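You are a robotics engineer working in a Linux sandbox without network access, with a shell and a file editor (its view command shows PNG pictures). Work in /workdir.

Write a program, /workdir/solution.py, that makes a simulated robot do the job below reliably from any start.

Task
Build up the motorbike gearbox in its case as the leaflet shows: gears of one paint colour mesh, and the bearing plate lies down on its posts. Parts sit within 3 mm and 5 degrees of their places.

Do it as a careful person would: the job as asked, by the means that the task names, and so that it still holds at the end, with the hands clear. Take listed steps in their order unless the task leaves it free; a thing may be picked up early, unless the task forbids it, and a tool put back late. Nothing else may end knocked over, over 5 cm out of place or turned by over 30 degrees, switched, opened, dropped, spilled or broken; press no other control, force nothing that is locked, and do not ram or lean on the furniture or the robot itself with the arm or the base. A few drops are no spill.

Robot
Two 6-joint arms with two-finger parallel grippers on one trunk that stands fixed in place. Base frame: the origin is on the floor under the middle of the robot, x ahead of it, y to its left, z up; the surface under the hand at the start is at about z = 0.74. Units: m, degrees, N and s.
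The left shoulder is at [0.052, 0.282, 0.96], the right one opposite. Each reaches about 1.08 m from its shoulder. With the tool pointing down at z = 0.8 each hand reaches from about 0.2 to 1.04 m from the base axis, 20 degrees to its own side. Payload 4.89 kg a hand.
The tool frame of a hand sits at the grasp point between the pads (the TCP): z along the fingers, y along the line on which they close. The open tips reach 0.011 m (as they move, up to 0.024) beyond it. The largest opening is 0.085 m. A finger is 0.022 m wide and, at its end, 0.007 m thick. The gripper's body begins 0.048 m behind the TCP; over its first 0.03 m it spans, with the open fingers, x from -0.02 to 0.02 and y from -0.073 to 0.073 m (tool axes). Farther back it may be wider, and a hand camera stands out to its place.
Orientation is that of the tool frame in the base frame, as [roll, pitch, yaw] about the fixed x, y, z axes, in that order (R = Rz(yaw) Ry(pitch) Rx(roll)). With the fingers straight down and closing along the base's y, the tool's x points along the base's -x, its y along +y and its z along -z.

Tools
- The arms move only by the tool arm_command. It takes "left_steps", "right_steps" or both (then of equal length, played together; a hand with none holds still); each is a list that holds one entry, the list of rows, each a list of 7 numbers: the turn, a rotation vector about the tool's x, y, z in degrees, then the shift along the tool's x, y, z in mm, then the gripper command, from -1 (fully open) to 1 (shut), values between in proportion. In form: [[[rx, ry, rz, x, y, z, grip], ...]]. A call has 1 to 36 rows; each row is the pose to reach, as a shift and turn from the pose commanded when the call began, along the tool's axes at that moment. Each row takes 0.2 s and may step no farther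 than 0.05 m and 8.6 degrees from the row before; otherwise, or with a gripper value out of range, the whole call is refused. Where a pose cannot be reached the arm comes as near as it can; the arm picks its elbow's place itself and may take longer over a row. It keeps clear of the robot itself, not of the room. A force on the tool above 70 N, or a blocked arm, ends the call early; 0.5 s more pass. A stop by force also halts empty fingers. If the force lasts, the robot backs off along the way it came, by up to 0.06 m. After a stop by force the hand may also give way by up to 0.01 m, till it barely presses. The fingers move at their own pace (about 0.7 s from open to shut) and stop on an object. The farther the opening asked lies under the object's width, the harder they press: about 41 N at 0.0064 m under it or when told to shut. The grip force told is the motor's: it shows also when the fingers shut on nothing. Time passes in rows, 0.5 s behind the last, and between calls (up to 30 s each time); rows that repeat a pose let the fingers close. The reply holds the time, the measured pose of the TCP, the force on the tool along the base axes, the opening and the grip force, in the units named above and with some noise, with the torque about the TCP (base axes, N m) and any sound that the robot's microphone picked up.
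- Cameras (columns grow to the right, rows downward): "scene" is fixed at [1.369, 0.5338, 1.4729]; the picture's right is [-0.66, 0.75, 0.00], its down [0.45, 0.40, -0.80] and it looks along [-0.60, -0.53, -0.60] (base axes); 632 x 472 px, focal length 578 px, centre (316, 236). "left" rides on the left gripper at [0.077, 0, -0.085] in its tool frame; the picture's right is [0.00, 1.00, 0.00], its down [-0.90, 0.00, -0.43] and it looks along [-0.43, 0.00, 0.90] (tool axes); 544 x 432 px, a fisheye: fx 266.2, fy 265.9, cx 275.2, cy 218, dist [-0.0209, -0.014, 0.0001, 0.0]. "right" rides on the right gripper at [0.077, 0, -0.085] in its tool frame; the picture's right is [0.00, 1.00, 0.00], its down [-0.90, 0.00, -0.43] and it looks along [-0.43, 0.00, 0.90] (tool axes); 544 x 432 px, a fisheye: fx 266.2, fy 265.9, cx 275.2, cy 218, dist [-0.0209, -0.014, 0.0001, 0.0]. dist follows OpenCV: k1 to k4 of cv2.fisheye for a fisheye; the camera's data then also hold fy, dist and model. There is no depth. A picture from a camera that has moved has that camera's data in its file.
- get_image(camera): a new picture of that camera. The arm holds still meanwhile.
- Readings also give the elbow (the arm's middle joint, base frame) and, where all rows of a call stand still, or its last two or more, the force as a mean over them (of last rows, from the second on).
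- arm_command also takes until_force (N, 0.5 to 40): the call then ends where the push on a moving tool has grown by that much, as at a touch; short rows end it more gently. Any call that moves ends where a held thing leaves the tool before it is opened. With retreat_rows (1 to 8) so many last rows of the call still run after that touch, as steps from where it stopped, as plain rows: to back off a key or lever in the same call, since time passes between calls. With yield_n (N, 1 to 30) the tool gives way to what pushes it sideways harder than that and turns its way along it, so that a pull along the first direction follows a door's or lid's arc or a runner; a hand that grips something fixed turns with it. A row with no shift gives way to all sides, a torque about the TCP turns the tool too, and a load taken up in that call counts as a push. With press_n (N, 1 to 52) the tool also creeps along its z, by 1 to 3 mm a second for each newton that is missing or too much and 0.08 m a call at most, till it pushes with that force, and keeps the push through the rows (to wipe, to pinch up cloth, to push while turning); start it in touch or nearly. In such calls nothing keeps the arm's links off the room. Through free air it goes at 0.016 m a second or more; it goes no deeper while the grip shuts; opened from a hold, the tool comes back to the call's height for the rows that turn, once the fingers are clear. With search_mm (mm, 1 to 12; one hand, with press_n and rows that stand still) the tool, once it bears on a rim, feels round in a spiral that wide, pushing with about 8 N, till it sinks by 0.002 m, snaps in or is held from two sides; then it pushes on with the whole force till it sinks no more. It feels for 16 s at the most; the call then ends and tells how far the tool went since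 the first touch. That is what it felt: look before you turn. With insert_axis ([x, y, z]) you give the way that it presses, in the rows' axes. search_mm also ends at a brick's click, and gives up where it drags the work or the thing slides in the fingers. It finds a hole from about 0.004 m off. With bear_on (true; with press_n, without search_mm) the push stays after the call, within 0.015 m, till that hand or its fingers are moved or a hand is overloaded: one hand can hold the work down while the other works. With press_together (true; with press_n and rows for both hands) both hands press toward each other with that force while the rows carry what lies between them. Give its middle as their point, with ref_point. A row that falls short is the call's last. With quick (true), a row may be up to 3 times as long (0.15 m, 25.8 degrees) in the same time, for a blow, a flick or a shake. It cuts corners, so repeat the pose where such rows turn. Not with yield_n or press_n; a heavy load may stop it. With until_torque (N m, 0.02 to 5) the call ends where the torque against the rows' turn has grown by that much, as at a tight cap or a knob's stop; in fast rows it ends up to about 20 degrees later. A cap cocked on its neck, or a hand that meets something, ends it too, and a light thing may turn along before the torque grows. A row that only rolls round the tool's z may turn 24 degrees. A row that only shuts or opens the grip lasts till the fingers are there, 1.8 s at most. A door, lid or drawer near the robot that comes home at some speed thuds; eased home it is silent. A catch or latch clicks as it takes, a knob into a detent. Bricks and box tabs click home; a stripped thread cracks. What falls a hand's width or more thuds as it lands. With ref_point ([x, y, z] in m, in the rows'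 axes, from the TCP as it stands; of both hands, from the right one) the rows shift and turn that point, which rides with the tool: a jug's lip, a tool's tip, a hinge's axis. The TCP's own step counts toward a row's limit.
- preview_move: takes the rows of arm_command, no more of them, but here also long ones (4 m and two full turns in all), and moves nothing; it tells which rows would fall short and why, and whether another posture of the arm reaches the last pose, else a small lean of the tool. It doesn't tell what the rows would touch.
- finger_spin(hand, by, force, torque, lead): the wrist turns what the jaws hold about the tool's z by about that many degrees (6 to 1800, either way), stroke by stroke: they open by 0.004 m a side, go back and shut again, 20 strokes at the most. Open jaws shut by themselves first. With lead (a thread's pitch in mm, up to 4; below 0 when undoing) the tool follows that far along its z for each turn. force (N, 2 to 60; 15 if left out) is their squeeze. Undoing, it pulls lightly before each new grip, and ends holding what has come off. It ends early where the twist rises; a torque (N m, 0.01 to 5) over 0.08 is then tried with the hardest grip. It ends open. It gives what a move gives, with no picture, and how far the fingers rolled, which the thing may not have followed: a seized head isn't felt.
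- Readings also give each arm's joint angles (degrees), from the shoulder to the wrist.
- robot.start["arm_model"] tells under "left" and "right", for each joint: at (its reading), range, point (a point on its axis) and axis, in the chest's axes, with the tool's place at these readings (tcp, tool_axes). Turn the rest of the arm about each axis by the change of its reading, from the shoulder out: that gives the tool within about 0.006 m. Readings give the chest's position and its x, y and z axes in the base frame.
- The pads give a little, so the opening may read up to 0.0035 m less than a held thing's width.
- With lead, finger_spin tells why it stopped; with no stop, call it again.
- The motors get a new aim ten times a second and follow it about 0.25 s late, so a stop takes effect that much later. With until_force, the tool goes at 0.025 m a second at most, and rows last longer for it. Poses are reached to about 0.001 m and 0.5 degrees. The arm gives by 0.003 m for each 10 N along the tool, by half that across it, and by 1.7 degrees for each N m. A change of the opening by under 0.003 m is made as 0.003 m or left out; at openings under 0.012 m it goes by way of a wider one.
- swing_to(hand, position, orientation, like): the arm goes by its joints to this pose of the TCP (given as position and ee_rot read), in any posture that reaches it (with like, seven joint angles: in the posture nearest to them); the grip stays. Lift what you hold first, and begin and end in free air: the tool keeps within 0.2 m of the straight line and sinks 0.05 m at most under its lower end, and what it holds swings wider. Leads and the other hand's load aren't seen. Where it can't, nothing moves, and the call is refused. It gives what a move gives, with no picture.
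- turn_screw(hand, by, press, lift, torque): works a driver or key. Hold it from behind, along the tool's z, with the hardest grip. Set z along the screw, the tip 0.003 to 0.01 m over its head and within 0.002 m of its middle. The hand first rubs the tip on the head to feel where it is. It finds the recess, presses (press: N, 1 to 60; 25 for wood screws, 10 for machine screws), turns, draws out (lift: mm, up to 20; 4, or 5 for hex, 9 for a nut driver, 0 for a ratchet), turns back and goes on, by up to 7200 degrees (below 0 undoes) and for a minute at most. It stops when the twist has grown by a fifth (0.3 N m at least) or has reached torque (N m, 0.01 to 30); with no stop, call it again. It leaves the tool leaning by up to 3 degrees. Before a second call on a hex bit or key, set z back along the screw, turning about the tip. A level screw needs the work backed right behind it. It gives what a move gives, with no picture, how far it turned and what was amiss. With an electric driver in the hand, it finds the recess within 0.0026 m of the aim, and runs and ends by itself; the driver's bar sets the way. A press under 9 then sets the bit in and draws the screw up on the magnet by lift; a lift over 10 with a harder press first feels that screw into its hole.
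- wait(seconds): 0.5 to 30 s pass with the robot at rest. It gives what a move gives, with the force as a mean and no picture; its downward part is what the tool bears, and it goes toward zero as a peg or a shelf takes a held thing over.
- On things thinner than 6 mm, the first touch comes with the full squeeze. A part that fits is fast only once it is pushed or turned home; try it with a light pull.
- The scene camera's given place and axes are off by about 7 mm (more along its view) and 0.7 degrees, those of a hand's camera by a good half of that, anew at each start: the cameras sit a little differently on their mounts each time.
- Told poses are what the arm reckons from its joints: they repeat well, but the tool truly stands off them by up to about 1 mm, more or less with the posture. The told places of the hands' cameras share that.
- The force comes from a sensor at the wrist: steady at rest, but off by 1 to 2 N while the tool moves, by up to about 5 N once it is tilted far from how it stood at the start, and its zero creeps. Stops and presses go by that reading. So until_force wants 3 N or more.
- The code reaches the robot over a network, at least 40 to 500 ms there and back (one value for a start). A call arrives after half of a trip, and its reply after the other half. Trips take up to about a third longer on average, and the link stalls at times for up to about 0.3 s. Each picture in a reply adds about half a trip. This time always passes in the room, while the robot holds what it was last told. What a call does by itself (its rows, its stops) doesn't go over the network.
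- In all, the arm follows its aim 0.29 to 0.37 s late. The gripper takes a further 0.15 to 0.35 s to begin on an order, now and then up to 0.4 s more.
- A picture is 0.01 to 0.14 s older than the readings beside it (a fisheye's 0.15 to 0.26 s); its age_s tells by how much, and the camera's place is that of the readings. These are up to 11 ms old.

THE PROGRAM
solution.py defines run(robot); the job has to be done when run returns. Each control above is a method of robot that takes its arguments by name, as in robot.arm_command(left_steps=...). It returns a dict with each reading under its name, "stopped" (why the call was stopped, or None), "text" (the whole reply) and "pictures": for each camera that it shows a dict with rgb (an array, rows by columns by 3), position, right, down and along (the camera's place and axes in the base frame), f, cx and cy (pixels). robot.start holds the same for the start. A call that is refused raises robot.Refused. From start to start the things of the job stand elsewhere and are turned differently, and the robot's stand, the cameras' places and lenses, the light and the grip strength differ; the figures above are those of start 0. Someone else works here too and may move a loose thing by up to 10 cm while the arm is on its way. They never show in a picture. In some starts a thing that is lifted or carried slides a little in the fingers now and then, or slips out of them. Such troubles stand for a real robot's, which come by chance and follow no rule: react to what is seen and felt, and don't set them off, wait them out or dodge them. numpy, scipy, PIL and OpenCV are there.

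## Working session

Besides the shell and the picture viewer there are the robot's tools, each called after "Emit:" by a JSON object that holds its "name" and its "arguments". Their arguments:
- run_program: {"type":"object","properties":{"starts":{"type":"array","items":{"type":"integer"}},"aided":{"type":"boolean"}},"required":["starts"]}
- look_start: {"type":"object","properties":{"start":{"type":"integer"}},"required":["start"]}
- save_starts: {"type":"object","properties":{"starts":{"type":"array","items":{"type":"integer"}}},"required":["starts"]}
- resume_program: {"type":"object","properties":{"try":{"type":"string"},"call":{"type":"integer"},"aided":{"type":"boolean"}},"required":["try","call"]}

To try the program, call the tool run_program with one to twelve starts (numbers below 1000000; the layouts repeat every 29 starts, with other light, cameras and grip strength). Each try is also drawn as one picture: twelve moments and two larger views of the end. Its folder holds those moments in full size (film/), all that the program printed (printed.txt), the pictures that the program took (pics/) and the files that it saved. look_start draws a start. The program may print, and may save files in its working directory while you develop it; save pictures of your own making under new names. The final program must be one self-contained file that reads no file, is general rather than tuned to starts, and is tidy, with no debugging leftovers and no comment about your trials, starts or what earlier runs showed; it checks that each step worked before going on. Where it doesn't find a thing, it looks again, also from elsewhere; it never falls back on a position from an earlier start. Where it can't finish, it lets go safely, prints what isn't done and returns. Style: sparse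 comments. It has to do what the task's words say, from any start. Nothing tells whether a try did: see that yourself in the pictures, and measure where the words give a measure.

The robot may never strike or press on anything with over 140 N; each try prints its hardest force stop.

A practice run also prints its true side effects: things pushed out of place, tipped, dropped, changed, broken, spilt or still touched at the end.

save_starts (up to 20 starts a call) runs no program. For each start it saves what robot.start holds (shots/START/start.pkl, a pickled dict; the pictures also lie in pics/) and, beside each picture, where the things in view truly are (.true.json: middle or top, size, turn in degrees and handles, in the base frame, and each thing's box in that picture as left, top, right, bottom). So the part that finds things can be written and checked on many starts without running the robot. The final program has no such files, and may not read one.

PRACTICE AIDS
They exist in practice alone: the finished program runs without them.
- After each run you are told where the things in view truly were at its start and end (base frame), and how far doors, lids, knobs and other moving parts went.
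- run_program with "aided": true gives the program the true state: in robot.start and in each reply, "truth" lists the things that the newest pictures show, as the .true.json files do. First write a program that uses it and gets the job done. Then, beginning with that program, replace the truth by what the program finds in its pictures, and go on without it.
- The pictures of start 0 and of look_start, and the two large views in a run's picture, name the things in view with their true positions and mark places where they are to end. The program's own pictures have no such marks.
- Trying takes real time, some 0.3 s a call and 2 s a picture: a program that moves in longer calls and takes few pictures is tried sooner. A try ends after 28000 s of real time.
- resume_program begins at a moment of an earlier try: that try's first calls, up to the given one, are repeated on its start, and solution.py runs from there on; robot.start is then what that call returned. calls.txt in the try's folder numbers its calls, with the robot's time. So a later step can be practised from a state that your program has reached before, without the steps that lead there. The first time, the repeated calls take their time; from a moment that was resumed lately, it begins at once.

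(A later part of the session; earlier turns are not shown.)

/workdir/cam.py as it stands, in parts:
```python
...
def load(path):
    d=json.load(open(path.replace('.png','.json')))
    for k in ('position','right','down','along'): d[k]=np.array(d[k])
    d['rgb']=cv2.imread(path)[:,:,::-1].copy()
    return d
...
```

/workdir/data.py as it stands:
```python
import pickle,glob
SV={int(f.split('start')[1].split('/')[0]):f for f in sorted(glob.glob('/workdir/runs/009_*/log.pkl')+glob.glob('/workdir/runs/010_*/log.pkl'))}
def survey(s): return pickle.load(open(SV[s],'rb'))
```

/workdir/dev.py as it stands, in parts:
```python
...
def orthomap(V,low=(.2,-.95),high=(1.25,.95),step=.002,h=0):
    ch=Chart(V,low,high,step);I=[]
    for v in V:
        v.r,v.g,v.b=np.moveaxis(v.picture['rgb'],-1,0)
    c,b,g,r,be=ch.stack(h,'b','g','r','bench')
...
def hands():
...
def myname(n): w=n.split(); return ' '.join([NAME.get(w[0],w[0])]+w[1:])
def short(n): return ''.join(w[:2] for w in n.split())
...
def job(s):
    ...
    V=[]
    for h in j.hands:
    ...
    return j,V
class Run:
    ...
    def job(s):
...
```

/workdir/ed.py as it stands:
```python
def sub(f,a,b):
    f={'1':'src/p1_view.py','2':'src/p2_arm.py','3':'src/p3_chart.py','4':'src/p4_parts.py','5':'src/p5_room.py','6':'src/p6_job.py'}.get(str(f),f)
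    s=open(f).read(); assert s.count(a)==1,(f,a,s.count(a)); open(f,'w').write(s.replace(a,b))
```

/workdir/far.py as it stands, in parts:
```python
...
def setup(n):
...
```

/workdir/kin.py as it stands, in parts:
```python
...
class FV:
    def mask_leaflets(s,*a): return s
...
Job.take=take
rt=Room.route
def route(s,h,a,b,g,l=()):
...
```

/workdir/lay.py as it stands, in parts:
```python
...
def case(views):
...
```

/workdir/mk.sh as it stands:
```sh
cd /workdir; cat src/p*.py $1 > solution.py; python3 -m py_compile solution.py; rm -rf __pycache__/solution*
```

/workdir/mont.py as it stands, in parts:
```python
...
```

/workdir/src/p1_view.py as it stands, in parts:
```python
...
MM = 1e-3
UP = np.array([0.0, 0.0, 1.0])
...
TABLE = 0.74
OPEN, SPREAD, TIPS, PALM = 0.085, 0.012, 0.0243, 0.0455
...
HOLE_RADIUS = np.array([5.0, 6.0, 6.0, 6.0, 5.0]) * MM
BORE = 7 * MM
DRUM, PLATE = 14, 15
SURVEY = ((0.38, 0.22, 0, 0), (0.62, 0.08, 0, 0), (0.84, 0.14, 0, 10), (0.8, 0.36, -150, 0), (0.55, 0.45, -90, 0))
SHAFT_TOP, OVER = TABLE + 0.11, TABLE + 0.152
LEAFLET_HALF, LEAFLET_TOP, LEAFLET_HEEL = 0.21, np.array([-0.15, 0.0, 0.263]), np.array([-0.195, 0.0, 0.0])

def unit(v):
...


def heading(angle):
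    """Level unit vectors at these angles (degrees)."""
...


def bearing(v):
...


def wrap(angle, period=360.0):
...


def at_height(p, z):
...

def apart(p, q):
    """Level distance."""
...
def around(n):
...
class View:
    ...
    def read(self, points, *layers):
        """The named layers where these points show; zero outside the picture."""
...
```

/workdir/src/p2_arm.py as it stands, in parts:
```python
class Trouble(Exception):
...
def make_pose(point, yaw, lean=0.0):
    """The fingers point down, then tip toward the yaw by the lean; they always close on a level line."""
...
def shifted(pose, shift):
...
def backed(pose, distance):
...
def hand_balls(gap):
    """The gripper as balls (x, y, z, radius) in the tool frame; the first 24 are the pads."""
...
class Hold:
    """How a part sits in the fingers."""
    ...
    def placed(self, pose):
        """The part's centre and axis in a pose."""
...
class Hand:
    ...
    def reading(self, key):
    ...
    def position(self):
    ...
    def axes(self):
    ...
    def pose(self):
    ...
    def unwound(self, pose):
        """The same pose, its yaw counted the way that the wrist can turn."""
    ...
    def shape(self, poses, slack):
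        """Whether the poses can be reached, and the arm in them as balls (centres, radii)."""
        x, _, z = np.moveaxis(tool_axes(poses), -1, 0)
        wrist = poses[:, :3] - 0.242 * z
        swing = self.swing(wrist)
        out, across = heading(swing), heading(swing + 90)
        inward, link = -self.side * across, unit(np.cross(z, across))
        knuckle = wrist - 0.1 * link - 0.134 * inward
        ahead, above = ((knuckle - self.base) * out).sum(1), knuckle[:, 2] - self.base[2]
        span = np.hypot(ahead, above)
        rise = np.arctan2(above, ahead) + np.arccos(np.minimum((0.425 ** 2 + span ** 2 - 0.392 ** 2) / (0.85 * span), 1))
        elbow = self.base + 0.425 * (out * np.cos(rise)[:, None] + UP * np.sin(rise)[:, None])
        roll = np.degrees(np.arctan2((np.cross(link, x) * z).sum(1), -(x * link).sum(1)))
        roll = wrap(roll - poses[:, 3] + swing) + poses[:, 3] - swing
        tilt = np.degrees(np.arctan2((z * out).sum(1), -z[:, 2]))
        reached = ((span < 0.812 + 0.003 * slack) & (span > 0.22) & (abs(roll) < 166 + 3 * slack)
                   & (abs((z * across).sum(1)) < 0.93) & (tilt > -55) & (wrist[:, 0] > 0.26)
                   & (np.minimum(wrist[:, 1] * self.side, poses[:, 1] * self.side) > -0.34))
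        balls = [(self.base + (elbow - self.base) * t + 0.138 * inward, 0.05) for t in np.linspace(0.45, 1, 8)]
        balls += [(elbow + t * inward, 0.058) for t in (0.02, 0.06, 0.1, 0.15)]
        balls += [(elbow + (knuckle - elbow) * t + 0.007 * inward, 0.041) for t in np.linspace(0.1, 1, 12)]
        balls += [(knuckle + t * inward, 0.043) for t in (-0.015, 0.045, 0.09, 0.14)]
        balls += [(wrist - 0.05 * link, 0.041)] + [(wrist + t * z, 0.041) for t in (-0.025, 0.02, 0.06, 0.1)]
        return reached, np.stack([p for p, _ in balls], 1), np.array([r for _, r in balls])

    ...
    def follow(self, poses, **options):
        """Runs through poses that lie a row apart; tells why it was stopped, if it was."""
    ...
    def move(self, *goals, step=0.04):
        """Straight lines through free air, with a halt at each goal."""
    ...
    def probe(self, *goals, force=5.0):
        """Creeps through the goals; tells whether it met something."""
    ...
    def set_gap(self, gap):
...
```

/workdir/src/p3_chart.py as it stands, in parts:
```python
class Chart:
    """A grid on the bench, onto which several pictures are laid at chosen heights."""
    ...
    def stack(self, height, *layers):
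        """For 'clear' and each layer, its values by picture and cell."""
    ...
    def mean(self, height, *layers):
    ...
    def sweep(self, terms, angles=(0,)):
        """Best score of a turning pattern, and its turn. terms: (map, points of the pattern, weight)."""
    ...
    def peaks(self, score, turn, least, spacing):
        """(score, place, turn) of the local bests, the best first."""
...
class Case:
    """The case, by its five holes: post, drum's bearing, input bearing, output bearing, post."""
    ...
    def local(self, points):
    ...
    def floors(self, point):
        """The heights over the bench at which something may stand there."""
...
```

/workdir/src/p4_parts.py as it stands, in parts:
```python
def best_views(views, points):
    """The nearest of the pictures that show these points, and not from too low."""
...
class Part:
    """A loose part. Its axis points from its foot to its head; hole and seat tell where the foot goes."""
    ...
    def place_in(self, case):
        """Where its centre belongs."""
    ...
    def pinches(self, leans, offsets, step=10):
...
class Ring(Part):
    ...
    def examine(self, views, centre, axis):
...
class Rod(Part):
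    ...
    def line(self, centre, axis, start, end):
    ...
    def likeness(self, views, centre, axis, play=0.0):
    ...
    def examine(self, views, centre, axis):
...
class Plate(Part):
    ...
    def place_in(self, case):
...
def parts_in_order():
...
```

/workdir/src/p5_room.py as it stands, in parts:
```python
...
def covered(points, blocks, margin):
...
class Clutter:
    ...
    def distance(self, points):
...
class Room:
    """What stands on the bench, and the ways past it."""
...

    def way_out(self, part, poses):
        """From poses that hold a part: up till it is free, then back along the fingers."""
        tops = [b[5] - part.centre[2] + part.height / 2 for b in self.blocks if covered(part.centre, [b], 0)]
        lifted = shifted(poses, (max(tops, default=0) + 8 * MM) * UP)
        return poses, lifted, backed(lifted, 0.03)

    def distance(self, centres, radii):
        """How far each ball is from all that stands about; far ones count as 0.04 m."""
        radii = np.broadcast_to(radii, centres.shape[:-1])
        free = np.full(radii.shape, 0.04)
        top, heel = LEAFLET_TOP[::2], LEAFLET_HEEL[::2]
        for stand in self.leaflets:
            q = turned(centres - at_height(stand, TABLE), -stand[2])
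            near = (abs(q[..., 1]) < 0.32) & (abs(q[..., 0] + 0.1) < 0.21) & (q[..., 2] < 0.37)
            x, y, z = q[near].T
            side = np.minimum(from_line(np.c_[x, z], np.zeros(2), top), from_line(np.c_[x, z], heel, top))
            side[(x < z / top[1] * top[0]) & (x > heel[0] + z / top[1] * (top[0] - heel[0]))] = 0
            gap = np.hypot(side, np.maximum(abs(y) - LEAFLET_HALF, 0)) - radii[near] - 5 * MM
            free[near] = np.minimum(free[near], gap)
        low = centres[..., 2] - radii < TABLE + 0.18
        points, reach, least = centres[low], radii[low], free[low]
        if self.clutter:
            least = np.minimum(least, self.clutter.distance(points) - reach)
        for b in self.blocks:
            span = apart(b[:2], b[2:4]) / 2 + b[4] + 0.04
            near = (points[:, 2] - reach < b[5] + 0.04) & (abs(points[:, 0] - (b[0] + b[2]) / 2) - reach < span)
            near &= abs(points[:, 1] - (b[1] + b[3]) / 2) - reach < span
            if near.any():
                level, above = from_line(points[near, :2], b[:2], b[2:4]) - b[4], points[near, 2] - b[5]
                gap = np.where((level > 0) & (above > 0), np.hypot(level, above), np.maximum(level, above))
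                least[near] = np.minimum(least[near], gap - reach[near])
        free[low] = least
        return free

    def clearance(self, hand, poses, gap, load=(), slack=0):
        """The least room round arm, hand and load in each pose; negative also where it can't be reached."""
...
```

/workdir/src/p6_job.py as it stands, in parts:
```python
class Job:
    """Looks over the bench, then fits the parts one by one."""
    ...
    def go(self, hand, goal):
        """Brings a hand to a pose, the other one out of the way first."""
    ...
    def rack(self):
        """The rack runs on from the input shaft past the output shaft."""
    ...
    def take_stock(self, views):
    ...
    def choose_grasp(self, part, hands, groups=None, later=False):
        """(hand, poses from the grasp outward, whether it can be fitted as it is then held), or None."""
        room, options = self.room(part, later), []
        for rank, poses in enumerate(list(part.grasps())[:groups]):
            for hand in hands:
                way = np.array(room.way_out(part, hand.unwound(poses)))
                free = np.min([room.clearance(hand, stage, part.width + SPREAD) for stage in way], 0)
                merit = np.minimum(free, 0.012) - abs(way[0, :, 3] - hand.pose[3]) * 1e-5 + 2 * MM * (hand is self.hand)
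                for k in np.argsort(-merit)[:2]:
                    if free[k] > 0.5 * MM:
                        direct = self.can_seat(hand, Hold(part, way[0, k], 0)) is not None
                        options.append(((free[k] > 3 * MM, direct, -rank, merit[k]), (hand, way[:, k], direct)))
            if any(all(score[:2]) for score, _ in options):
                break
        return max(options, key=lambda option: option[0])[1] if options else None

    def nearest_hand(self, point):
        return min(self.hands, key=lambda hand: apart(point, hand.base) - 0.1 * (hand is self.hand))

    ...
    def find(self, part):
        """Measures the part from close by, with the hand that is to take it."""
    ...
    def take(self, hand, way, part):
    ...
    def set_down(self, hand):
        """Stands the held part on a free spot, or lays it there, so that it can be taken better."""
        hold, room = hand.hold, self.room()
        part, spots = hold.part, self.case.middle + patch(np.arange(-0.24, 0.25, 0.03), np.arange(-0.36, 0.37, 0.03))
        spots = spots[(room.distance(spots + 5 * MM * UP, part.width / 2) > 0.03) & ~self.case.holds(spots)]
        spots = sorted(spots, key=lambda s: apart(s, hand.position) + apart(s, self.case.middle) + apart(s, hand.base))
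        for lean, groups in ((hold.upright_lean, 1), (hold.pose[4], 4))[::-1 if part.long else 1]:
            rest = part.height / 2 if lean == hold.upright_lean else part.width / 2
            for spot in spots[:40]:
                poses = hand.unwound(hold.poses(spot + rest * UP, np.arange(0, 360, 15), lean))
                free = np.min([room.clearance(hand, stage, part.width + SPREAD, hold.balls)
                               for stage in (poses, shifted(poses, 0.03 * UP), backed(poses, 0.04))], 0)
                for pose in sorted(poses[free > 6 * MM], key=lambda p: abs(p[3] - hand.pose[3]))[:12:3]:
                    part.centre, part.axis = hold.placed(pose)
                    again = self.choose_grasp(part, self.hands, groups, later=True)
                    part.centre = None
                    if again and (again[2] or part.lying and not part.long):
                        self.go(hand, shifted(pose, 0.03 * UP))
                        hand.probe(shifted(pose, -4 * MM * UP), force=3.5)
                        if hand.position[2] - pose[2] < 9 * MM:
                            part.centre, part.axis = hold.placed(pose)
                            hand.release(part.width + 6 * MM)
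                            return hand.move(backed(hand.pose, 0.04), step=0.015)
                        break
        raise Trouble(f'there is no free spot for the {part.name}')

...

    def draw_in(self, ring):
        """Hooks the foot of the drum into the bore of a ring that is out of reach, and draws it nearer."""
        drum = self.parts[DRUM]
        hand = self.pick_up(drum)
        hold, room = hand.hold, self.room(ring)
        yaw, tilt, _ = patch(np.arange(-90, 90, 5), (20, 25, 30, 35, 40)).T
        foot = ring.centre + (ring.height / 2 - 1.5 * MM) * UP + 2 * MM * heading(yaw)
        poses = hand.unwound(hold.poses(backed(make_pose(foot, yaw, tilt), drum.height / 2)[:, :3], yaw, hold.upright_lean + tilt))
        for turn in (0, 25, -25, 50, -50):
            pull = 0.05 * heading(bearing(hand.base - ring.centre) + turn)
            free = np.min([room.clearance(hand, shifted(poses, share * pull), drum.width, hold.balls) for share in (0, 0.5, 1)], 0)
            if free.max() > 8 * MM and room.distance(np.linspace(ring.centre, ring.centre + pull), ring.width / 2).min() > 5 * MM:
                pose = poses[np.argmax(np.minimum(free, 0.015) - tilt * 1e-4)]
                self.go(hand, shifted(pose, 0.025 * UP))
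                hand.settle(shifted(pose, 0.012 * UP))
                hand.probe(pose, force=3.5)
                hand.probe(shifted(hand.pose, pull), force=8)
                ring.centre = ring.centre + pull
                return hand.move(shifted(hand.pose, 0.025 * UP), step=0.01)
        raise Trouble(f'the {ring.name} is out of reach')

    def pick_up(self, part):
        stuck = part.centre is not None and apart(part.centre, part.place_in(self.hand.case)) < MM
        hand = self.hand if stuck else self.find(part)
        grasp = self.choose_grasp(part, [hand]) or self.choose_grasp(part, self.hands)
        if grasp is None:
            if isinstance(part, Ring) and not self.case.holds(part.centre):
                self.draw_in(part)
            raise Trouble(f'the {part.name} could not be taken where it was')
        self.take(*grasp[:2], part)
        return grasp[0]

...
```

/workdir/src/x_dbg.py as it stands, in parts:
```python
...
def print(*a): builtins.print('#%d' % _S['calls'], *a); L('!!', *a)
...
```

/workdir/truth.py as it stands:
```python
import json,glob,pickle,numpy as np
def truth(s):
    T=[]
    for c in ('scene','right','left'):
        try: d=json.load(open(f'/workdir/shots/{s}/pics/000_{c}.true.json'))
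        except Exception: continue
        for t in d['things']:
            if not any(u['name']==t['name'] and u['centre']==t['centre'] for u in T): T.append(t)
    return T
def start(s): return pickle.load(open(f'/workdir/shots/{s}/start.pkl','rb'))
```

Emit:
{"name": "run_program", "arguments": {"starts": [0], "aided": true}}

```text
start 0: the program ran to its end; ended at 94 s after 55 calls; force stops 0; side effects: none; picture: runs/021_start0/film.png
truly, at the start (base frame, m): input shaft middle [0.61, 0.133, 0.795], turned 82.0 degrees; output shaft middle [0.664, 0.125, 0.795], turned 82.0 degrees; selector drum middle [0.921, 0.174, 0.789], turned -124.0 degrees; first input gear middle [0.545, -0.251, 0.746], turned -178.0 degrees; first output gear middle [0.925, -0.139, 0.746], turned 167.0 degrees; second input gear middle [0.697, -0.306, 0.746], turned 141.0 degrees; second output gear middle [0.588, -0.018, 0.746], turned -135.0 degrees; third input gear middle [0.476, -0.354, 0.746], turned -78.0 degrees; third output gear middle [0.58, -0.141, 0.746], turned 57.0 degrees; fourth input gear middle [0.879, 0.021, 0.746], turned 153.0 degrees; fourth output gear middle [0.754, -0.227, 0.746], turned 151.0 degrees; thrust collar middle [0.777, -0.027, 0.745], turned -24.0 degrees; case dowel middle [0.865, -0.056, 0.753], turned 180.0 degrees; thrust collar middle [0.802, -0.088, 0.745], turned -178.0 degrees; case dowel middle [0.784, -0.143, 0.753], turned -119.0 degrees; bearing plate middle [0.782, 0.272, 0.745], turned 20.0 degrees
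truly, at the end (base frame, m): input shaft middle [0.61, 0.133, 0.795], turned 82.0 degrees; output shaft middle [0.664, 0.125, 0.795], turned 82.0 degrees; selector drum middle [0.921, 0.174, 0.789], turned -124.0 degrees; first input gear middle [0.545, -0.251, 0.746], turned -178.0 degrees; first output gear middle [0.925, -0.139, 0.746], turned 167.0 degrees; second input gear middle [0.697, -0.306, 0.746], turned 141.0 degrees; second output gear middle [0.588, -0.018, 0.746], turned -135.0 degrees; third input gear middle [0.476, -0.354, 0.746], turned -78.0 degrees; third output gear middle [0.58, -0.141, 0.746], turned 57.0 degrees; fourth input gear middle [0.879, 0.021, 0.746], turned 153.0 degrees; fourth output gear middle [0.754, -0.227, 0.746], turned 151.0 degrees; thrust collar middle [0.777, -0.027, 0.745], turned -24.0 degrees; case dowel middle [0.865, -0.056, 0.753], turned 180.0 degrees; thrust collar middle [0.802, -0.088, 0.745], turned -178.0 degrees; case dowel middle [0.784, -0.143, 0.753], turned -119.0 degrees; bearing plate middle [0.782, 0.272, 0.745], turned 20.0 degrees
17 [16.8, 73.1, 0.0, 22.9] [0.4469, 0.296, 1.084] 1112:0.4/40 1110:0.6/40 1104:-0.4/35 1102:-0.5/34 1096:0.5/29 1094:0.6/26 1090:1.5/23 1084:4.0/18 
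26 [25.8, 73.6, 0.0, 22.0] [0.4238, 0.2361, 1.08] 1109:-0.1/40 1105:-0.1/40 1102:-0.1/36 1097:0.2/31 1093:0.2/27 1088:0.0/22 1085:2.1/19 1080:2.9/15 
10 [9.9, 72.5, 0.0, 23.8] [0.4581, 0.3429, 1.088] 1111:0.2/33 1111:0.1/33 1105:0.4/27 1100:-0.7/24 1099:1.0/22 1094:0.9/18 1089:2.4/14 1088:7.5/13 ft hand): the arm was blocked (upper arm on something outside); the co
4 [3.9, 76.3, 0.0, 17.0] [0.4719, 0.3852, 1.061] 1095:0.1/25 1095:0.0/24 1088:0.3/19 1083:2.0/17 1079:2.0/14 1074:1.3/10 1067:1.4/6 1061:-2.7/-1 ft hand): the arm was blocked (upper arm on something outside); the co
```

```bash
cd /workdir
cat > q.py <<'E'
from dev import *
r=Run('018_start1');j,V=r.job()
M,px=orthomap(V,(.25,-.75),(1.25,.75),.002);cv2.imwrite('v/a.png',M[::-1,::-1])
f=Part.sightings
def g(s,*a):
    o=f(s,*a);print(short(s.name),*['%.2f %s%s'%(l,(c*1e3).round()[:2],'_'*int(x[2]<.5)) for l,c,x in o[:5]]);return o
Part.sightings=g
j.take_stock(V);print(j.leaflets,j.rack())
p=j.parts[14];c=np.array([.75,-.328,.789]);print(p.examine(V,c,UP))
for v in best_views(V,p.line(c,UP,-.5,.5)): print(p.likeness([v],c,UP),np.median(v.read(p.line(c,UP,-.3,.3),'light')),v.read(c+.049*UP+around(8)*.0025,'steel').mean())
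E
rm -f v/a.png; python3 q.py
```

```text
bepl 1.00 [ 781. -265.]_
whouge 0.99 [563. 152.]
whinge 0.98 [ 502. -102.]
yeouge 0.86 [879.  22.]
yeinge 0.98 [ 862. -177.] 0.91 [536. -39.] 0.54 [872. -51.]
reouge 0.74 [614. -57.]
reinge 0.73 [868. 276.]
blinge 1.00 [740. 249.] 0.47 [526. 262.]
blouge 0.99 [526. 262.]
thco 0.84 [872. -51.] 0.54 [534. -39.]
thco 0.54 [534. -39.]
oush 0.71 [ 729. -193.] 0.63 [ 729. -195.] 0.31 [1190. -183.] 0.30 [1201. -277.] 0.29 [1195. -176.]
insh 0.54 [ 783. -184.] 0.48 [ 787. -188.] 0.47 [866. -14.]_ 0.44 [569. -47.]_ 0.42 [572. -49.]_
sedr 0.34 [1195. -175.] 0.26 [581. -50.]_
cado 0.87 [619.  44.] 0.67 [ 558. -292.] 0.41 [1204. -303.] 0.38 [1204. -273.] 0.36 [1204. -309.]
cado 0.67 [ 558. -292.] 0.41 [1204. -303.] 0.38 [1204. -273.] 0.36 [1204. -309.] 0.33 [1196. -199.]
[array([   0.959,    0.021, -175.489]), array([ 0.801, -0.749,  5.87 ]), array([   0.876,    0.585, -173.993])] [array([ 0.788, -0.183,  0.581, -0.217,  0.022,  0.762])]
(np.float64(0.7704463005065918), array([ 0.75 , -0.329,  0.789]), array([0., 0., 1.]))
0.7805411219596863 -1.0263296 1.0
0.5930992364883423 -0.8814479 0.98502433
0.7281562685966492 -0.93201107 0.98678315
0.7411866784095764 -0.89066494 1.0
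0.7802358865737915 -0.9963193 0.858217
```

View /workdir/v/a.png

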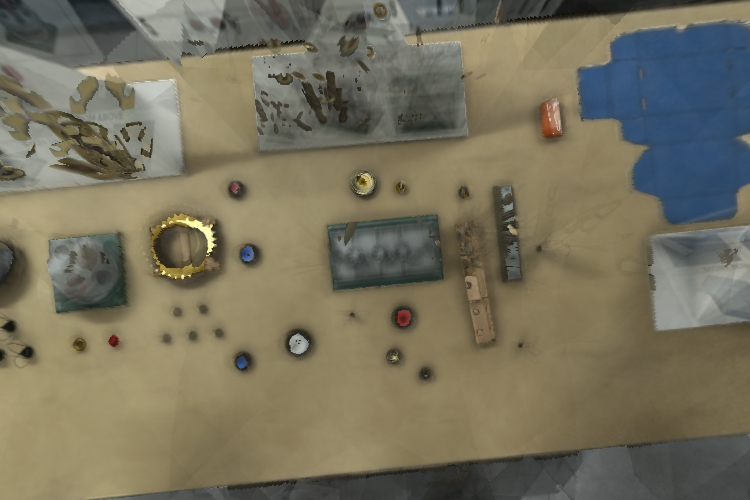

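```bash
cd /workdir && cat > src/x_arm.py <<'E'

def run(robot):
    j=Job(robot);np.set_printoptions(precision=1,suppress=True);h=j.hands[1]
    h.set_gap(.03)
    for lean,yaw,z in ((75,0,.85),(55,0,.80),(70,60,.83),(-65,170,.82)):
        top=make_pose((.68,-.47,.95),yaw,lean);h.move(make_pose((.62,-.47,1.05),h.pose[3],0),make_pose((.62,-.47,1.05),yaw,0),top,make_pose((.68,-.47,z),yaw,lean));o=[]
        for k in range(30):
            g=make_pose((.68,-.47,z-k*.004),yaw,lean)
            s=h.follow([g,g]);e=(h.position-g[:3])*1e3;_,B,r=h.shape(h.pose[None],1);b=hand_balls(.03);hb=(h.position+b[:,:3]@h.axes.T)[:,2]-b[:,3]-TABLE
            o.append('%.0f:%.1f/%.0f[%d]/%.0f[%d]/F%.0f'%(h.position[2]*1e3,e[2],(B[0,:,2]-r-TABLE).min()*1e3,(B[0,:,2]-r).argmin(),hb.min()*1e3,hb.argmin(),h.reading('contact_force')[2]))
            if s or e[2]>2.5: break
        print(lean,yaw,*o[-4:],(s or '')[20:90])
        h.move(top)
E
sh mk.sh src/x_arm.py
cat > q.py <<'E'
from dev import *
r=Run('018_start1');j,V=r.job();V=[v.mask_leaflets(j.leaflets) for v in V]
chart = Chart(V, j.case.middle - 0.46, j.case.middle + 0.46, 2 * MM);tip=.0055
cut=np.mean([chart.mean(*c)[0] for c in ((0.101, 'plain'), (0.101, 'steel'))], 0)
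score, turn = chart.sweep([(cut, around(12) * tip / 2, 1), (cut, around(36) * (tip + 5 * MM), -1)])
P=chart.peaks(score, turn, 0.05, 0.008);print([(k,round(p[0],2)) for k,p in enumerate(P) if apart(p[1],(.75,-.328))<.008],P[50][0])
free=np.max([chart.stack(h,'bench')[1].max(0) for h in (.04,.07)],0)
cv2.imwrite('v/a.png',np.uint8(255*np.hstack([cut,1-free]).clip(0,1))[::-1,::-1])
E
rm -f v/a.png; python3 q.py
```

```text
[(96, np.float64(0.39))] 0.4832083284854889
```

Emit:
{"name": "run_program", "arguments": {"starts": [1], "aided": true}}

```text
start 1: the program crashed; ended at 46 s after 23 calls; force stops 1, the hardest at 70 N; side effects: none; picture: runs/022_start1/film.png
truly, at the start (base frame, m): input shaft middle [0.783, -0.182, 0.795], turned -79.0 degrees; output shaft middle [0.729, -0.192, 0.795], turned -79.0 degrees; selector drum middle [0.75, -0.328, 0.789], turned 114.0 degrees; first input gear middle [0.501, -0.102, 0.746], turned 35.0 degrees; first output gear middle [0.563, 0.152, 0.746], turned 174.0 degrees; second input gear middle [0.536, -0.039, 0.746], turned -58.0 degrees; second output gear middle [0.879, 0.022, 0.746], turned 42.0 degrees; third input gear middle [0.868, 0.276, 0.746], turned 128.0 degrees; third output gear middle [0.614, -0.057, 0.746], turned -164.0 degrees; fourth input gear middle [0.74, 0.25, 0.746], turned -44.0 degrees; fourth output gear middle [0.527, 0.262, 0.746], turned 34.0 degrees; thrust collar middle [0.863, -0.177, 0.745], turned -70.0 degrees; case dowel middle [0.558, -0.291, 0.753], turned -124.0 degrees; thrust collar middle [0.872, -0.051, 0.745], turned 146.0 degrees; case dowel middle [0.619, 0.044, 0.753], turned -25.0 degrees; bearing plate middle [0.781, -0.265,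 0.745], turned 6.0 degrees
truly, at the end (base frame, m): input shaft middle [0.783, -0.182, 0.795], turned -79.0 degrees; output shaft middle [0.729, -0.192, 0.795], turned -79.0 degrees; selector drum middle [0.75, -0.328, 0.789], turned 114.0 degrees; first input gear middle [0.501, -0.102, 0.746], turned 35.0 degrees; first output gear middle [0.563, 0.152, 0.746], turned 174.0 degrees; second input gear middle [0.536, -0.039, 0.746], turned -58.0 degrees; second output gear middle [0.879, 0.022, 0.746], turned 42.0 degrees; third input gear middle [0.868, 0.276, 0.746], turned 128.0 degrees; third output gear middle [0.614, -0.057, 0.746], turned -164.0 degrees; fourth input gear middle [0.74, 0.25, 0.746], turned -44.0 degrees; fourth output gear middle [0.527, 0.262, 0.746], turned 34.0 degrees; thrust collar middle [0.863, -0.177, 0.745], turned -70.0 degrees; case dowel middle [0.558, -0.291, 0.753], turned -124.0 degrees; thrust collar middle [0.872, -0.051, 0.745], turned 146.0 degrees; case dowel middle [0.619, 0.044, 0.753], turned -25.0 degrees; bearing plate middle [0.781, -0.265, 0.745], turned 6.0 degrees
75 0 850:-0.5/34[24]/33[51]/F0 847:0.9/32[24]/31[50]/F0 845:2.8/26[24]/27[50]/F-1 
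55 0 772:0.0/50[24]/0[50]/F0 768:0.1/44[24]/-5[50]/F0 764:-0.4/41[24]/-9[51]/F-0 763:2.8/41[24]/-9[50]/F4 
Traceback (most recent call last):
  File "solution.py", line 1452, in run
    top=make_pose((.68,-.47,.95),yaw,lean);h.move(make_pose((.62,-.47,1.05),h.pose[3],0),make_pose((.62,-.47,1.05),yaw,0),top,make_pose((.68,-.47,z),yaw,lean));o=[]
                                           ~~~~~~^^^^^^^^^^^^^^^^^^^^^^^^^^^^^^^^^^^^^^^^^^^^^^^^^^^^^^^^^^^^^^^^^^^^^^^^^^^^^^^^^^^^^^^^^^^^^^^^^^^^^^^^^^^^^^
  File "solution.py", line 362, in move
    raise Trouble(f'the {self.name} arm fell short of its aim ({stopped or "out of reach"})')
<run_path>.Trouble: the right arm fell short of its aim (stopped in row 10 (right hand): the force on the tool passed its limit at 70 N (the readings are from after the stop); the commanded pose is now the measured one)
```

View /workdir/v/a.png

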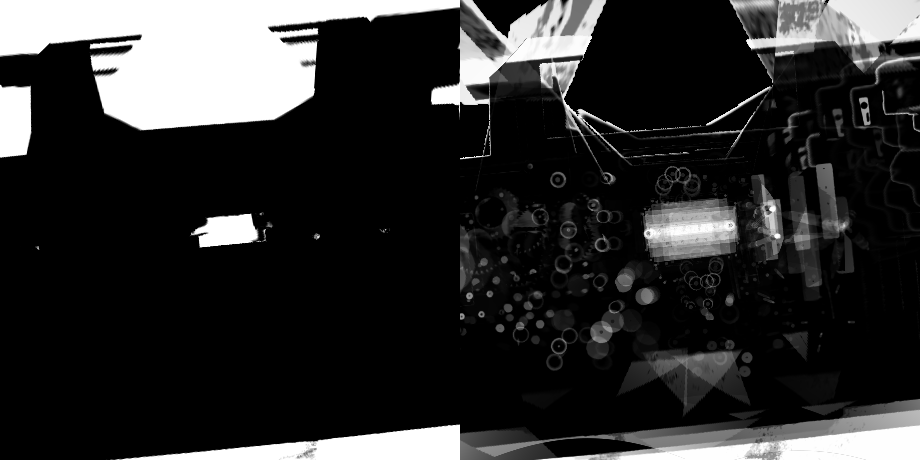

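```bash
cd /workdir && python3 - <<'E'
from ed import sub
sub('src/x_arm.py',"((75,0,.85),(55,0,.80),(70,60,.83),(-65,170,.82))","((75,0,.85),)")
sub('src/x_arm.py',"e[2]>2.5","e[2]>7")
sub('src/x_arm.py',"o[-4:]","o")
E
sh mk.sh src/x_arm.py
```

```text
(no output)
```

Emit:
{"name": "resume_program", "arguments": {"try": "022_start1", "call": 1, "aided": true}}

```text
start 1: the program ran to its end; ended at 18 s after 8 calls; force stops 0; side effects: none; picture: runs/023_start1/film.png
truly, at the start (base frame, m): input shaft middle [0.783, -0.182, 0.795], turned -79.0 degrees; output shaft middle [0.729, -0.192, 0.795], turned -79.0 degrees; selector drum middle [0.75, -0.328, 0.789], turned 114.0 degrees; first input gear middle [0.501, -0.102, 0.746], turned 35.0 degrees; first output gear middle [0.563, 0.152, 0.746], turned 174.0 degrees; second input gear middle [0.536, -0.039, 0.746], turned -58.0 degrees; second output gear middle [0.879, 0.022, 0.746], turned 42.0 degrees; third input gear middle [0.868, 0.276, 0.746], turned 128.0 degrees; third output gear middle [0.614, -0.057, 0.746], turned -164.0 degrees; fourth input gear middle [0.74, 0.25, 0.746], turned -44.0 degrees; fourth output gear middle [0.527, 0.262, 0.746], turned 34.0 degrees; thrust collar middle [0.863, -0.177, 0.745], turned -70.0 degrees; case dowel middle [0.558, -0.291, 0.753], turned -124.0 degrees; thrust collar middle [0.872, -0.051, 0.745], turned 146.0 degrees; case dowel middle [0.619, 0.044, 0.753], turned -25.0 degrees; bearing plate middle [0.781, -0.265, 0.745], turned 6.0 degrees
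truly, at the end (base frame, m): input shaft middle [0.783, -0.182, 0.795], turned -79.0 degrees; output shaft middle [0.729, -0.192, 0.795], turned -79.0 degrees; selector drum middle [0.75, -0.328, 0.789], turned 114.0 degrees; first input gear middle [0.501, -0.102, 0.746], turned 35.0 degrees; first output gear middle [0.563, 0.152, 0.746], turned 174.0 degrees; second input gear middle [0.536, -0.039, 0.746], turned -58.0 degrees; second output gear middle [0.879, 0.022, 0.746], turned 42.0 degrees; third input gear middle [0.868, 0.276, 0.746], turned 128.0 degrees; third output gear middle [0.614, -0.057, 0.746], turned -164.0 degrees; fourth input gear middle [0.74, 0.25, 0.746], turned -44.0 degrees; fourth output gear middle [0.527, 0.262, 0.746], turned 34.0 degrees; thrust collar middle [0.863, -0.177, 0.745], turned -70.0 degrees; case dowel middle [0.558, -0.291, 0.753], turned -124.0 degrees; thrust collar middle [0.872, -0.051, 0.745], turned 146.0 degrees; case dowel middle [0.619, 0.044, 0.753], turned -25.0 degrees; bearing plate middle [0.781, -0.265, 0.745], turned 6.0 degrees
75 0 850:0.1/32[24]/33[51]/F0 846:-0.3/30[24]/30[51]/F0 842:0.4/27[24]/26[50]/F0 854:15.9/37[24]/37[50]/F-1 ght hand): the arm was blocked (forearm on something outside); the com
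```

```bash
cd /workdir
python3 - <<'E'
from ed import sub
s=open('src/p2_arm.py').read();a=s.index("        balls = [(self.base + (elbow");b=s.index("        return reached, np.stack")
s=s[:a]+'''        balls = [(self.base + (elbow - self.base) * t + 0.138 * inward, 0.075) for t in np.linspace(0.45, 1, 10)]
        balls += [(elbow + t * inward, 0.08) for t in (0.02, 0.06, 0.1, 0.14)]
        balls += [(elbow + (knuckle - elbow) * t + 0.007 * inward, 0.07) for t in np.linspace(0.1, 1, 12)]
        balls += [(knuckle + t * inward, 0.053) for t in (0.06, 0.1, 0.134)] + [(wrist - 0.05 * link, 0.053)]
        balls += [(wrist + t * z, radius) for t, radius in ((-0.015, 0.053), (0.02, 0.053), (0.06, 0.045), (0.1, 0.041))]
'''+s[b:]
open('src/p2_arm.py','w').write(s)
sub(1,"np.array([-0.15, 0.0, 0.263])","np.array([-0.15, 0.0, 0.264])")
E
cat > far4.py <<'E'
from dev import *
SV=pickle.load(open('sv.pkl','rb'))
for n in sorted(SV):
    T=truth(n);c=SV[n][1];B=SV[n][2];b=min(B,key=lambda b:apart(b,c[0]));print(n,c[0][:2],round(c[1]),Case(*c).local(at_height(b,TABLE))[:2],round(wrap(b[2]-c[1])),[(Case(*c).local(at_height(b,TABLE))[:2],round(wrap(b[2]-c[1]))) for b in B[:]][1:])
L=pickle.load(open('lay.pkl','rb'));print(L[0],L[2])
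for n in range(29):
    print(n,[(short(myname(t['name'])),round(min(apart(np.array(t['centre']),(.06,.42*s)) for s in(1,-1)),2).item()) for t in truth(n) if min(apart(np.array(t['centre']),(.06,.42*s)) for s in(1,-1))>.9 and myname(t['name']) in [p.name for p in parts_in_order()]],end=' ')
E
python3 far4.py;  python3 kin.py | uniq -c
```

```text
0 [ 0.69  -0.069] 86 [0.056 0.171] -91 [(array([-0.586,  0.189]), -89), (array([ 0.733, -0.015]), 90)]
3 [ 0.744 -0.094] 83 [-0.014  0.216] -90 [(array([-0.587,  0.191]), -90), (array([ 0.733, -0.019]), 90)]
4 [0.771 0.023] -84 [0.006 0.206] -87 [(array([ 0.732, -0.016]), 90), (array([-0.588,  0.195]), -90)]
5 [0.772 0.051] 90 [-0.008  0.205] -89 [(array([-0.586,  0.193]), -90), (array([ 0.731, -0.018]), 90)]
8 [ 0.649 -0.013] -91 [-0.034  0.198] -89 [(array([ 0.733, -0.016]), 90), (array([-0.586,  0.194]), -90)]
9 [0.718 0.099] -93 [0.025 0.198] -88 [(array([ 0.735, -0.014]), 90), (array([-0.585,  0.194]), -90)]
11 [ 0.818 -0.072] 92 [0.018 0.192] -88 [(array([-0.586,  0.191]), -90), (array([ 0.734, -0.018]), 90)]
18 [ 0.788 -0.067] 92 [0.088 0.192] -86 [(array([-0.587,  0.191]), -90), (array([ 0.733, -0.017]), 90)]
21 [ 0.793 -0.152] 88 [0.022 0.201] -91 [(array([-0.585,  0.192]), -90), (array([ 0.734, -0.018]), 90)]
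28 [ 0.713 -0.047] 87 [-0.01   0.189] -88 [(array([-0.585,  0.194]), -90), (array([ 0.732, -0.018]), 90)]
([(array([ 0.52 , -0.005]), np.float64(-6.0), 1.53), (array([ 0.475, -0.6  ]), np.float64(0.0), 1.32), (array([0.76, 0.65]), np.float64(177.0), 1.15), (array([ 1.115, -0.055]), np.float64(177.0), 1.02)], [(array([ 0.687, -0.063]), np.float64(86.0), 1.06), (array([0.492, 0.114]), np.float64(90.0), 0.71)]) ([(array([ 0.59, -0.15]), np.float64(-3.0), 1.8), (array([ 0.575, -0.705]), np.float64(3.0), 1.2), (array([ 1.16 , -0.895]), np.float64(-174.0), 1.14)], [(array([ 0.798, -0.156]), np.float64(86.0), 1.18), (array([ 0.534, -0.045]), np.float64(86.0), 0.71)])
0 [('whouge', 0.91), ('blinge', 0.91)] 1 [('yeouge', 0.91)] 2 [('sedr', 0.94), ('whinge', 0.92)] 3 [('whinge', 0.93), ('thco', 1.02), ('cado', 0.91)] 4 [('sedr', 0.91), ('thco', 0.9), ('cado', 0.92)] 5 [('yeinge', 0.95), ('reouge', 1.02), ('blouge', 0.99), ('thco', 0.94)] 6 [('whinge', 0.93), ('blouge', 0.94)] 7 [('sedr', 0.93), ('whouge', 1.0), ('reouge', 1.0), ('thco', 0.93), ('cado', 0.93)] 8 [] 9 [] 10 [('reouge', 0.96)] 11 [('whinge', 0.98), ('yeinge', 0.98), ('reouge', 0.98), ('thco', 1.05)] 12 [('sedr', 0.93), ('yeinge', 0.93), ('cado', 0.93)] 13 [('blinge', 0.91)] 14 [('reinge', 0.9)] 15 [] 16 [('sedr', 0.92), ('blinge', 0.91), ('cado', 0.96), ('thco', 0.98)] 17 [] 18 [('yeinge', 0.95), ('reouge', 1.01), ('blouge', 0.91), ('thco', 0.91)] 19 [] 20 [('yeinge', 0.92), ('reouge', 0.95), ('thco', 0.92)] 21 [('sedr', 0.91), ('reouge', 0.96), ('cado', 1.06)] 22 [('whinge', 0.95), ('cado', 0.93)] 23 [('yeinge', 0.98), ('cado', 0.92), ('thco', 0.91)] 24 [] 25 [('yeinge', 0.93), ('reouge', 1.0), ('thco', 0.97)] 26 [] 27 [('reouge', 0.97), ('thco', 0.97), ('cado', 0.91)] 28 [('whinge', 0.91), ('cado', 0.91), ('thco',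 1.0)]       1 4 290 3s insh:r oush:r whouge:l whinge:l yeouge:l yeinge:l reouge:l reinge:l blinge:l blouge:l thco:r thco:r cado:r cado:r sedr:l sedr:r+50 bepl:r
      1 Trying again: the red output gear could not be taken where it was.
      1 5 356 13s insh:l oush:l whouge:l whinge:l yeouge:r yeinge:l+15 yeinge:l sedr:l reouge:l+35 reouge:l reinge:l blinge:r blouge:r+35 blouge:r thco:l+15 thco:l thco:l cado:l cado:l-5 cado:l sedr:l bepl:l
      1 Trying again: the thrust collar could not be taken where it was.
      1 11 356 9s insh:r oush:l whouge:r whinge:r+30 whinge:r yeouge:r-15 yeouge:r yeinge:r+30 yeinge:r reouge:r+30 reouge:r reinge:r blinge:r blouge:r sedr:r thco:r+37 thco:r thco:l cado:r cado:r sedr:r bepl:l
      1 Trying again: the red output gear could not be taken where it was.
      1 18 368 12s cado:r insh:r oush:r whouge:r whinge:r yeouge:r yeinge:r+20 yeinge:r sedr:r reouge:r+20 reouge:r reinge:r blinge:r blouge:r+5 blouge:r thco:l thco:r+5 thco:r cado:r+50 cado:r cado:r sedr:r bepl:l
     12 Trying again: the case dowel could not be taken where it was.
      1 too many tries with the case dowel
      1 21 330 14s insh:r oush:r whouge:r whinge:r yeouge:r-15 yeouge:r yeinge:r reouge:r+25 reouge:r reinge:r blinge:r blouge:r thco:r thco:r cado:l cado:r sedr:r-5 bepl:l bepl:r
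      1 28 322 7s insh:l oush:l whouge:r whinge:r+10 whinge:r yeouge:r yeinge:r reouge:r reinge:r blinge:r blouge:r thco:r thco:l+35 thco:l cado:r+5 cado:r cado:r sedr:r sedr:l-55 bepl:l
```

```bash
cd /workdir && python3 - <<'E'
from ed import sub
s=open('src/p6_job.py').read();a=s.index('    def draw_in(self');b=s.index('    def pick_up(self')
s=s[:a]+'''    def plan_sweep(self, part, plate):
        """(hand, poses that take the plate, pose beside the part, push) to sweep a far part within reach."""
        room, radius = self.room(part), (part.height if part.lying else part.width) / 2
        holds = []
        for hand in self.hands:
            ways, free = self.room(plate).ways_out(hand, plate, plate.pinches((20, 30, 40), (0, -0.02, -0.04)))
            holds += [(hand, way, Hold(plate, way[0], 0)) for way in ways[free > 3 * MM]]
        holds.sort(key=lambda h: apart(h[1][0], plate.centre))
        for push in np.vstack([around(24) * length for length in (0.05, 0.08, 0.11, 0.14)]):
            if room.distance(np.linspace(part.centre, part.centre + push), radius).min() < 5 * MM:
                continue
            yaw = wrap(bearing(push) + 90, 180)
            beside = at_height(part.centre - unit(push) * (radius + plate.width / 2 + RUN_UP) - 0.075 * heading(yaw), plate.centre[2] + MM)
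            for hand, way, hold in holds if self.grasp_at(part, part.centre + 0.85 * push, part.axis, 12) else ():
                pose = hand.unwound(hold.poses(beside, yaw, way[0, 4]))
                path = np.linspace(pose, shifted(pose, push + RUN_UP * unit(push)), 8)
                if room.clearance(hand, np.r_[path, shifted(path, 0.04 * UP)], plate.width, hold.balls).min() > 4 * MM:
                    return hand, way, pose, push
        raise Trouble(f'the {part.name} is out of reach')

    def sweep_in(self, part):
        """Pushes a part that is out of reach along the bench, with the edge of the bearing plate."""
        plate = self.parts[PLATE]
        self.find(plate)
        hand, way, pose, push = self.plan_sweep(part, plate)
        self.take(hand, way, plate)
        self.go(hand, shifted(pose, 0.04 * UP))
        hand.probe(pose)
        hand.probe(shifted(hand.pose, push + RUN_UP * unit(push)), force=10)
        part.centre = part.centre + push
        clear = shifted(hand.pose, -RUN_UP * unit(push))
        hand.move(clear, shifted(clear, 0.04 * UP), step=0.015)
        self.set_down(hand)

'''+s[b:]
open('src/p6_job.py','w').write(s)
sub(6,'''            if isinstance(part, Ring) and not self.case.holds(part.centre):
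                self.draw_in(part)
''','''            if part is not self.parts[PLATE] and self.case.floors(part.centre) == [0]:
                self.sweep_in(part)
''')
sub(1,"BORE = 7 * MM\n","BORE, RUN_UP = 7 * MM, 8 * MM\n")
s=open('src/p5_room.py').read();a=s.index('    def way_out(self');b=s.index('    def distance(self, centres')
s=s[:a]+'''    def ways_out(self, hand, part, poses):
        """From poses that hold a part: up till it is free, then back along the fingers; and the room on each way."""
        tops = [b[5] - part.centre[2] + part.height / 2 for b in self.blocks if covered(part.centre, [b], 0)]
        poses = hand.unwound(poses)
        lifted = shifted(poses, (max(tops, default=0) + 8 * MM) * UP)
        ways = np.stack([poses, lifted, backed(lifted, 0.03)], 1)
        return ways, self.clearance(hand, ways.reshape(-1, 5), part.width + SPREAD).reshape(-1, 3).min(1)

'''+s[b:]
open('src/p5_room.py','w').write(s)
sub(6,'''                way = np.array(room.way_out(part, hand.unwound(poses)))
                free = np.min([room.clearance(hand, stage, part.width + SPREAD) for stage in way], 0)
                merit = np.minimum(free, 0.012) - abs(way[0, :, 3] - hand.pose[3])''','''                ways, free = room.ways_out(hand, part, poses)
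                merit = np.minimum(free, 0.012) - abs(ways[:, 0, 3] - hand.pose[3])''')
sub(6,"Hold(part, way[0, k], 0)","Hold(part, ways[k, 0], 0)")
sub(6,"(hand, way[:, k], direct)","(hand, ways[k], direct)")
sub(6,'''    def nearest_hand(''','''    def grasp_at(self, part, centre, axis, groups):
        """The grasp that a part would have in its turn, if it were there."""
        known, part.centre, part.axis = (part.centre, part.axis), centre, axis
        grasp = self.choose_grasp(part, self.hands, groups, later=True)
        part.centre, part.axis = known
        return grasp

    def nearest_hand(''')
sub(6,'''                    part.centre, part.axis = hold.placed(pose)
                    again = self.choose_grasp(part, self.hands, groups, later=True)
                    part.centre = None
''','''                    again = self.grasp_at(part, *hold.placed(pose), groups)
''')
sub('kin.py',"rt=Room.route","""ps=Job.plan_sweep
def plan(s,p,q):
    r=ps(s,p,q);O.append('<sweep %s %d@%d yaw%d off%d>'%(short(p.name),np.linalg.norm(r[3])*1e3,bearing(r[3]),r[2][3],apart(r[1][0],q.centre)*1e3));return r
Job.plan_sweep=plan
rt=Room.route""")
E
python3 kin.py 5 11 18 21 | uniq -c
```

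```text
      1 Trying again: the red output gear could not be taken where it was.
      1 5 357 13s insh:l oush:l whouge:l whinge:l yeouge:r yeinge:l+15 yeinge:l <sweep reouge 50@-135 yaw-44 off25> bepl:l+30 reouge:r+25 reouge:r reinge:l blinge:r blouge:r+35 blouge:r thco:l+15 thco:l thco:l cado:l cado:l-5 cado:l sedr:l bepl:l
     12 Trying again: the thrust collar is out of reach.
      1 too many tries with the thrust collar
      1 11 332 89s insh:r oush:l whouge:r whinge:r+30 whinge:r yeouge:r-15 yeouge:r yeinge:r+30 yeinge:r reouge:r+30 reouge:r reinge:r blinge:r blouge:r thco:l cado:r cado:r sedr:r bepl:l
     12 Trying again: the red output gear is out of reach.
      1 too many tries with the red output gear
      1 18 346 90s cado:r insh:r oush:r whouge:r whinge:r yeouge:r yeinge:r+20 yeinge:r reinge:r blinge:r blouge:r+5 blouge:r thco:l thco:r+5 thco:r cado:r+50 cado:r cado:r sedr:r bepl:l
     12 Trying again: the case dowel is out of reach.
      1 too many tries with the case dowel
      1 21 354 100s insh:r oush:r whouge:r whinge:r yeouge:r-15 yeouge:r yeinge:r reouge:r+25 reouge:r reinge:r blinge:r blouge:r thco:r thco:r cado:l cado:r sedr:r+5 bepl:l bepl:r
```

```bash
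cd /workdir && cat > far3.py <<'E'
from far import *
for n,name in ((11,'thrust collar'),(18,'red output gear'),(21,'case dowel')):
  for late in (0,1):
    j=setup(n);p=max([p for p in j.parts if p.name==name],key=lambda p:p.centre[0]);plate=j.parts[15]
    for q in j.parts[:j.parts.index(p)*late]: q.centre=q.place_in(j.case)
    if not late:
        for h in j.hands:
            W,f=j.room(plate).ways_out(h,plate,plate.pinches((0,20,30,40),0));print(n,h.name,W[:2,0,3].round(),(f.reshape(-1,2).T*1e3).round().tolist())
    R=j.room(p);rad=p.width/2
    for b in range(-180,180,15):
        L=[l for l in (.05,.08,.11,.14) if R.distance(np.linspace(p.centre,p.centre+l*heading(b)),rad).min()>.005 and j.grasp_at(p,p.centre+.85*l*heading(b),UP,12)]
        if not L: continue
        push=L[0]*heading(b);yaw=wrap(b+90,180);o=[]
        beside = at_height(p.centre - unit(push) * (rad + plate.width / 2 + RUN_UP) - 0.075 * heading(yaw), plate.centre[2] + MM)
        for h in j.hands:
            for off in (0,-.02,-.04,-.06):
                c=[]
                for lean in (0,10,20,30,40):
                    hold=Hold(plate,plate.pinches(lean,off)[0],0);pose=h.unwound(hold.poses(beside,yaw,lean));path=np.linspace(pose, shifted(pose, push + RUN_UP * unit(push)), 8)
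                    c.append(R.clearance(h, np.r_[path, shifted(path, 0.04 * UP)], plate.width, hold.balls).min())
                if max(c)>0: o.append('%s%d:%s'%(h.name[0],off*1e3,[l*10 for l in range(5) if c[l]>.004]));break
        print(n,late,b,L[0],*o)
E
python3 far3.py
```

```text
11 left [  45. -135.] [[37.0, 13.0, -4.0, -23.0], [37.0, 34.0, 31.0, 25.0]]
11 right [  45. -135.] [[-1000.0, -38.0, -44.0, -60.0], [-1000.0, -1000.0, -1000.0, -1000.0]]
11 0 -180 0.08
11 0 -165 0.08
11 0 90 0.11
11 0 105 0.08
11 0 120 0.08
11 0 135 0.08
11 0 150 0.08
11 0 165 0.08
11 1 -180 0.08
11 1 -165 0.08
11 1 -150 0.08
11 1 -135 0.08
11 1 -120 0.08
11 1 -105 0.11
11 1 90 0.11
11 1 105 0.08
11 1 120 0.08
11 1 135 0.08
11 1 150 0.08
11 1 165 0.08
18 left [113. -67.] [[37.0, 31.0, 8.0, -4.0], [37.0, 23.0, 2.0, -24.0]]
18 right [113. -67.] [[-1000.0, -48.0, -33.0, -32.0], [-1000.0, -1000.0, -1000.0, -1000.0]]
18 0 -180 0.05
18 0 -165 0.05
18 0 -150 0.05
18 0 -135 0.05
18 0 -120 0.05
18 0 -105 0.05
18 0 -90 0.05
18 0 -75 0.14
18 0 105 0.11
18 0 135 0.05
18 0 150 0.05
18 0 165 0.05
18 1 -180 0.05
18 1 -165 0.05
18 1 -150 0.05
18 1 -135 0.05
18 1 -120 0.05
18 1 -105 0.05
18 1 -90 0.05
18 1 -75 0.14
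18 1 105 0.11
18 1 120 0.11
18 1 135 0.05
18 1 150 0.05
18 1 165 0.05
21 left [-181.   -1.] [[-1000.0, -1000.0, -1000.0, -1000.0], [37.0, 10.0, -35.0, -62.0]]
21 right [179.  -1.] [[-1000.0, -1000.0, -1000.0, -1000.0], [-1000.0, -27.0, -29.0, -49.0]]
21 0 -180 0.05
21 0 -165 0.05
21 0 -150 0.05 l-60:[]
21 0 -135 0.11
21 0 -120 0.11
21 0 90 0.05
21 0 105 0.05
21 0 120 0.05
21 0 135 0.05
21 0 150 0.05
21 0 165 0.05
21 1 -180 0.05
21 1 -165 0.05
21 1 -150 0.05 l-60:[]
21 1 -135 0.11
21 1 -120 0.11
21 1 90 0.05
21 1 105 0.05
21 1 120 0.05
21 1 135 0.05
21 1 150 0.05
21 1 165 0.05
```

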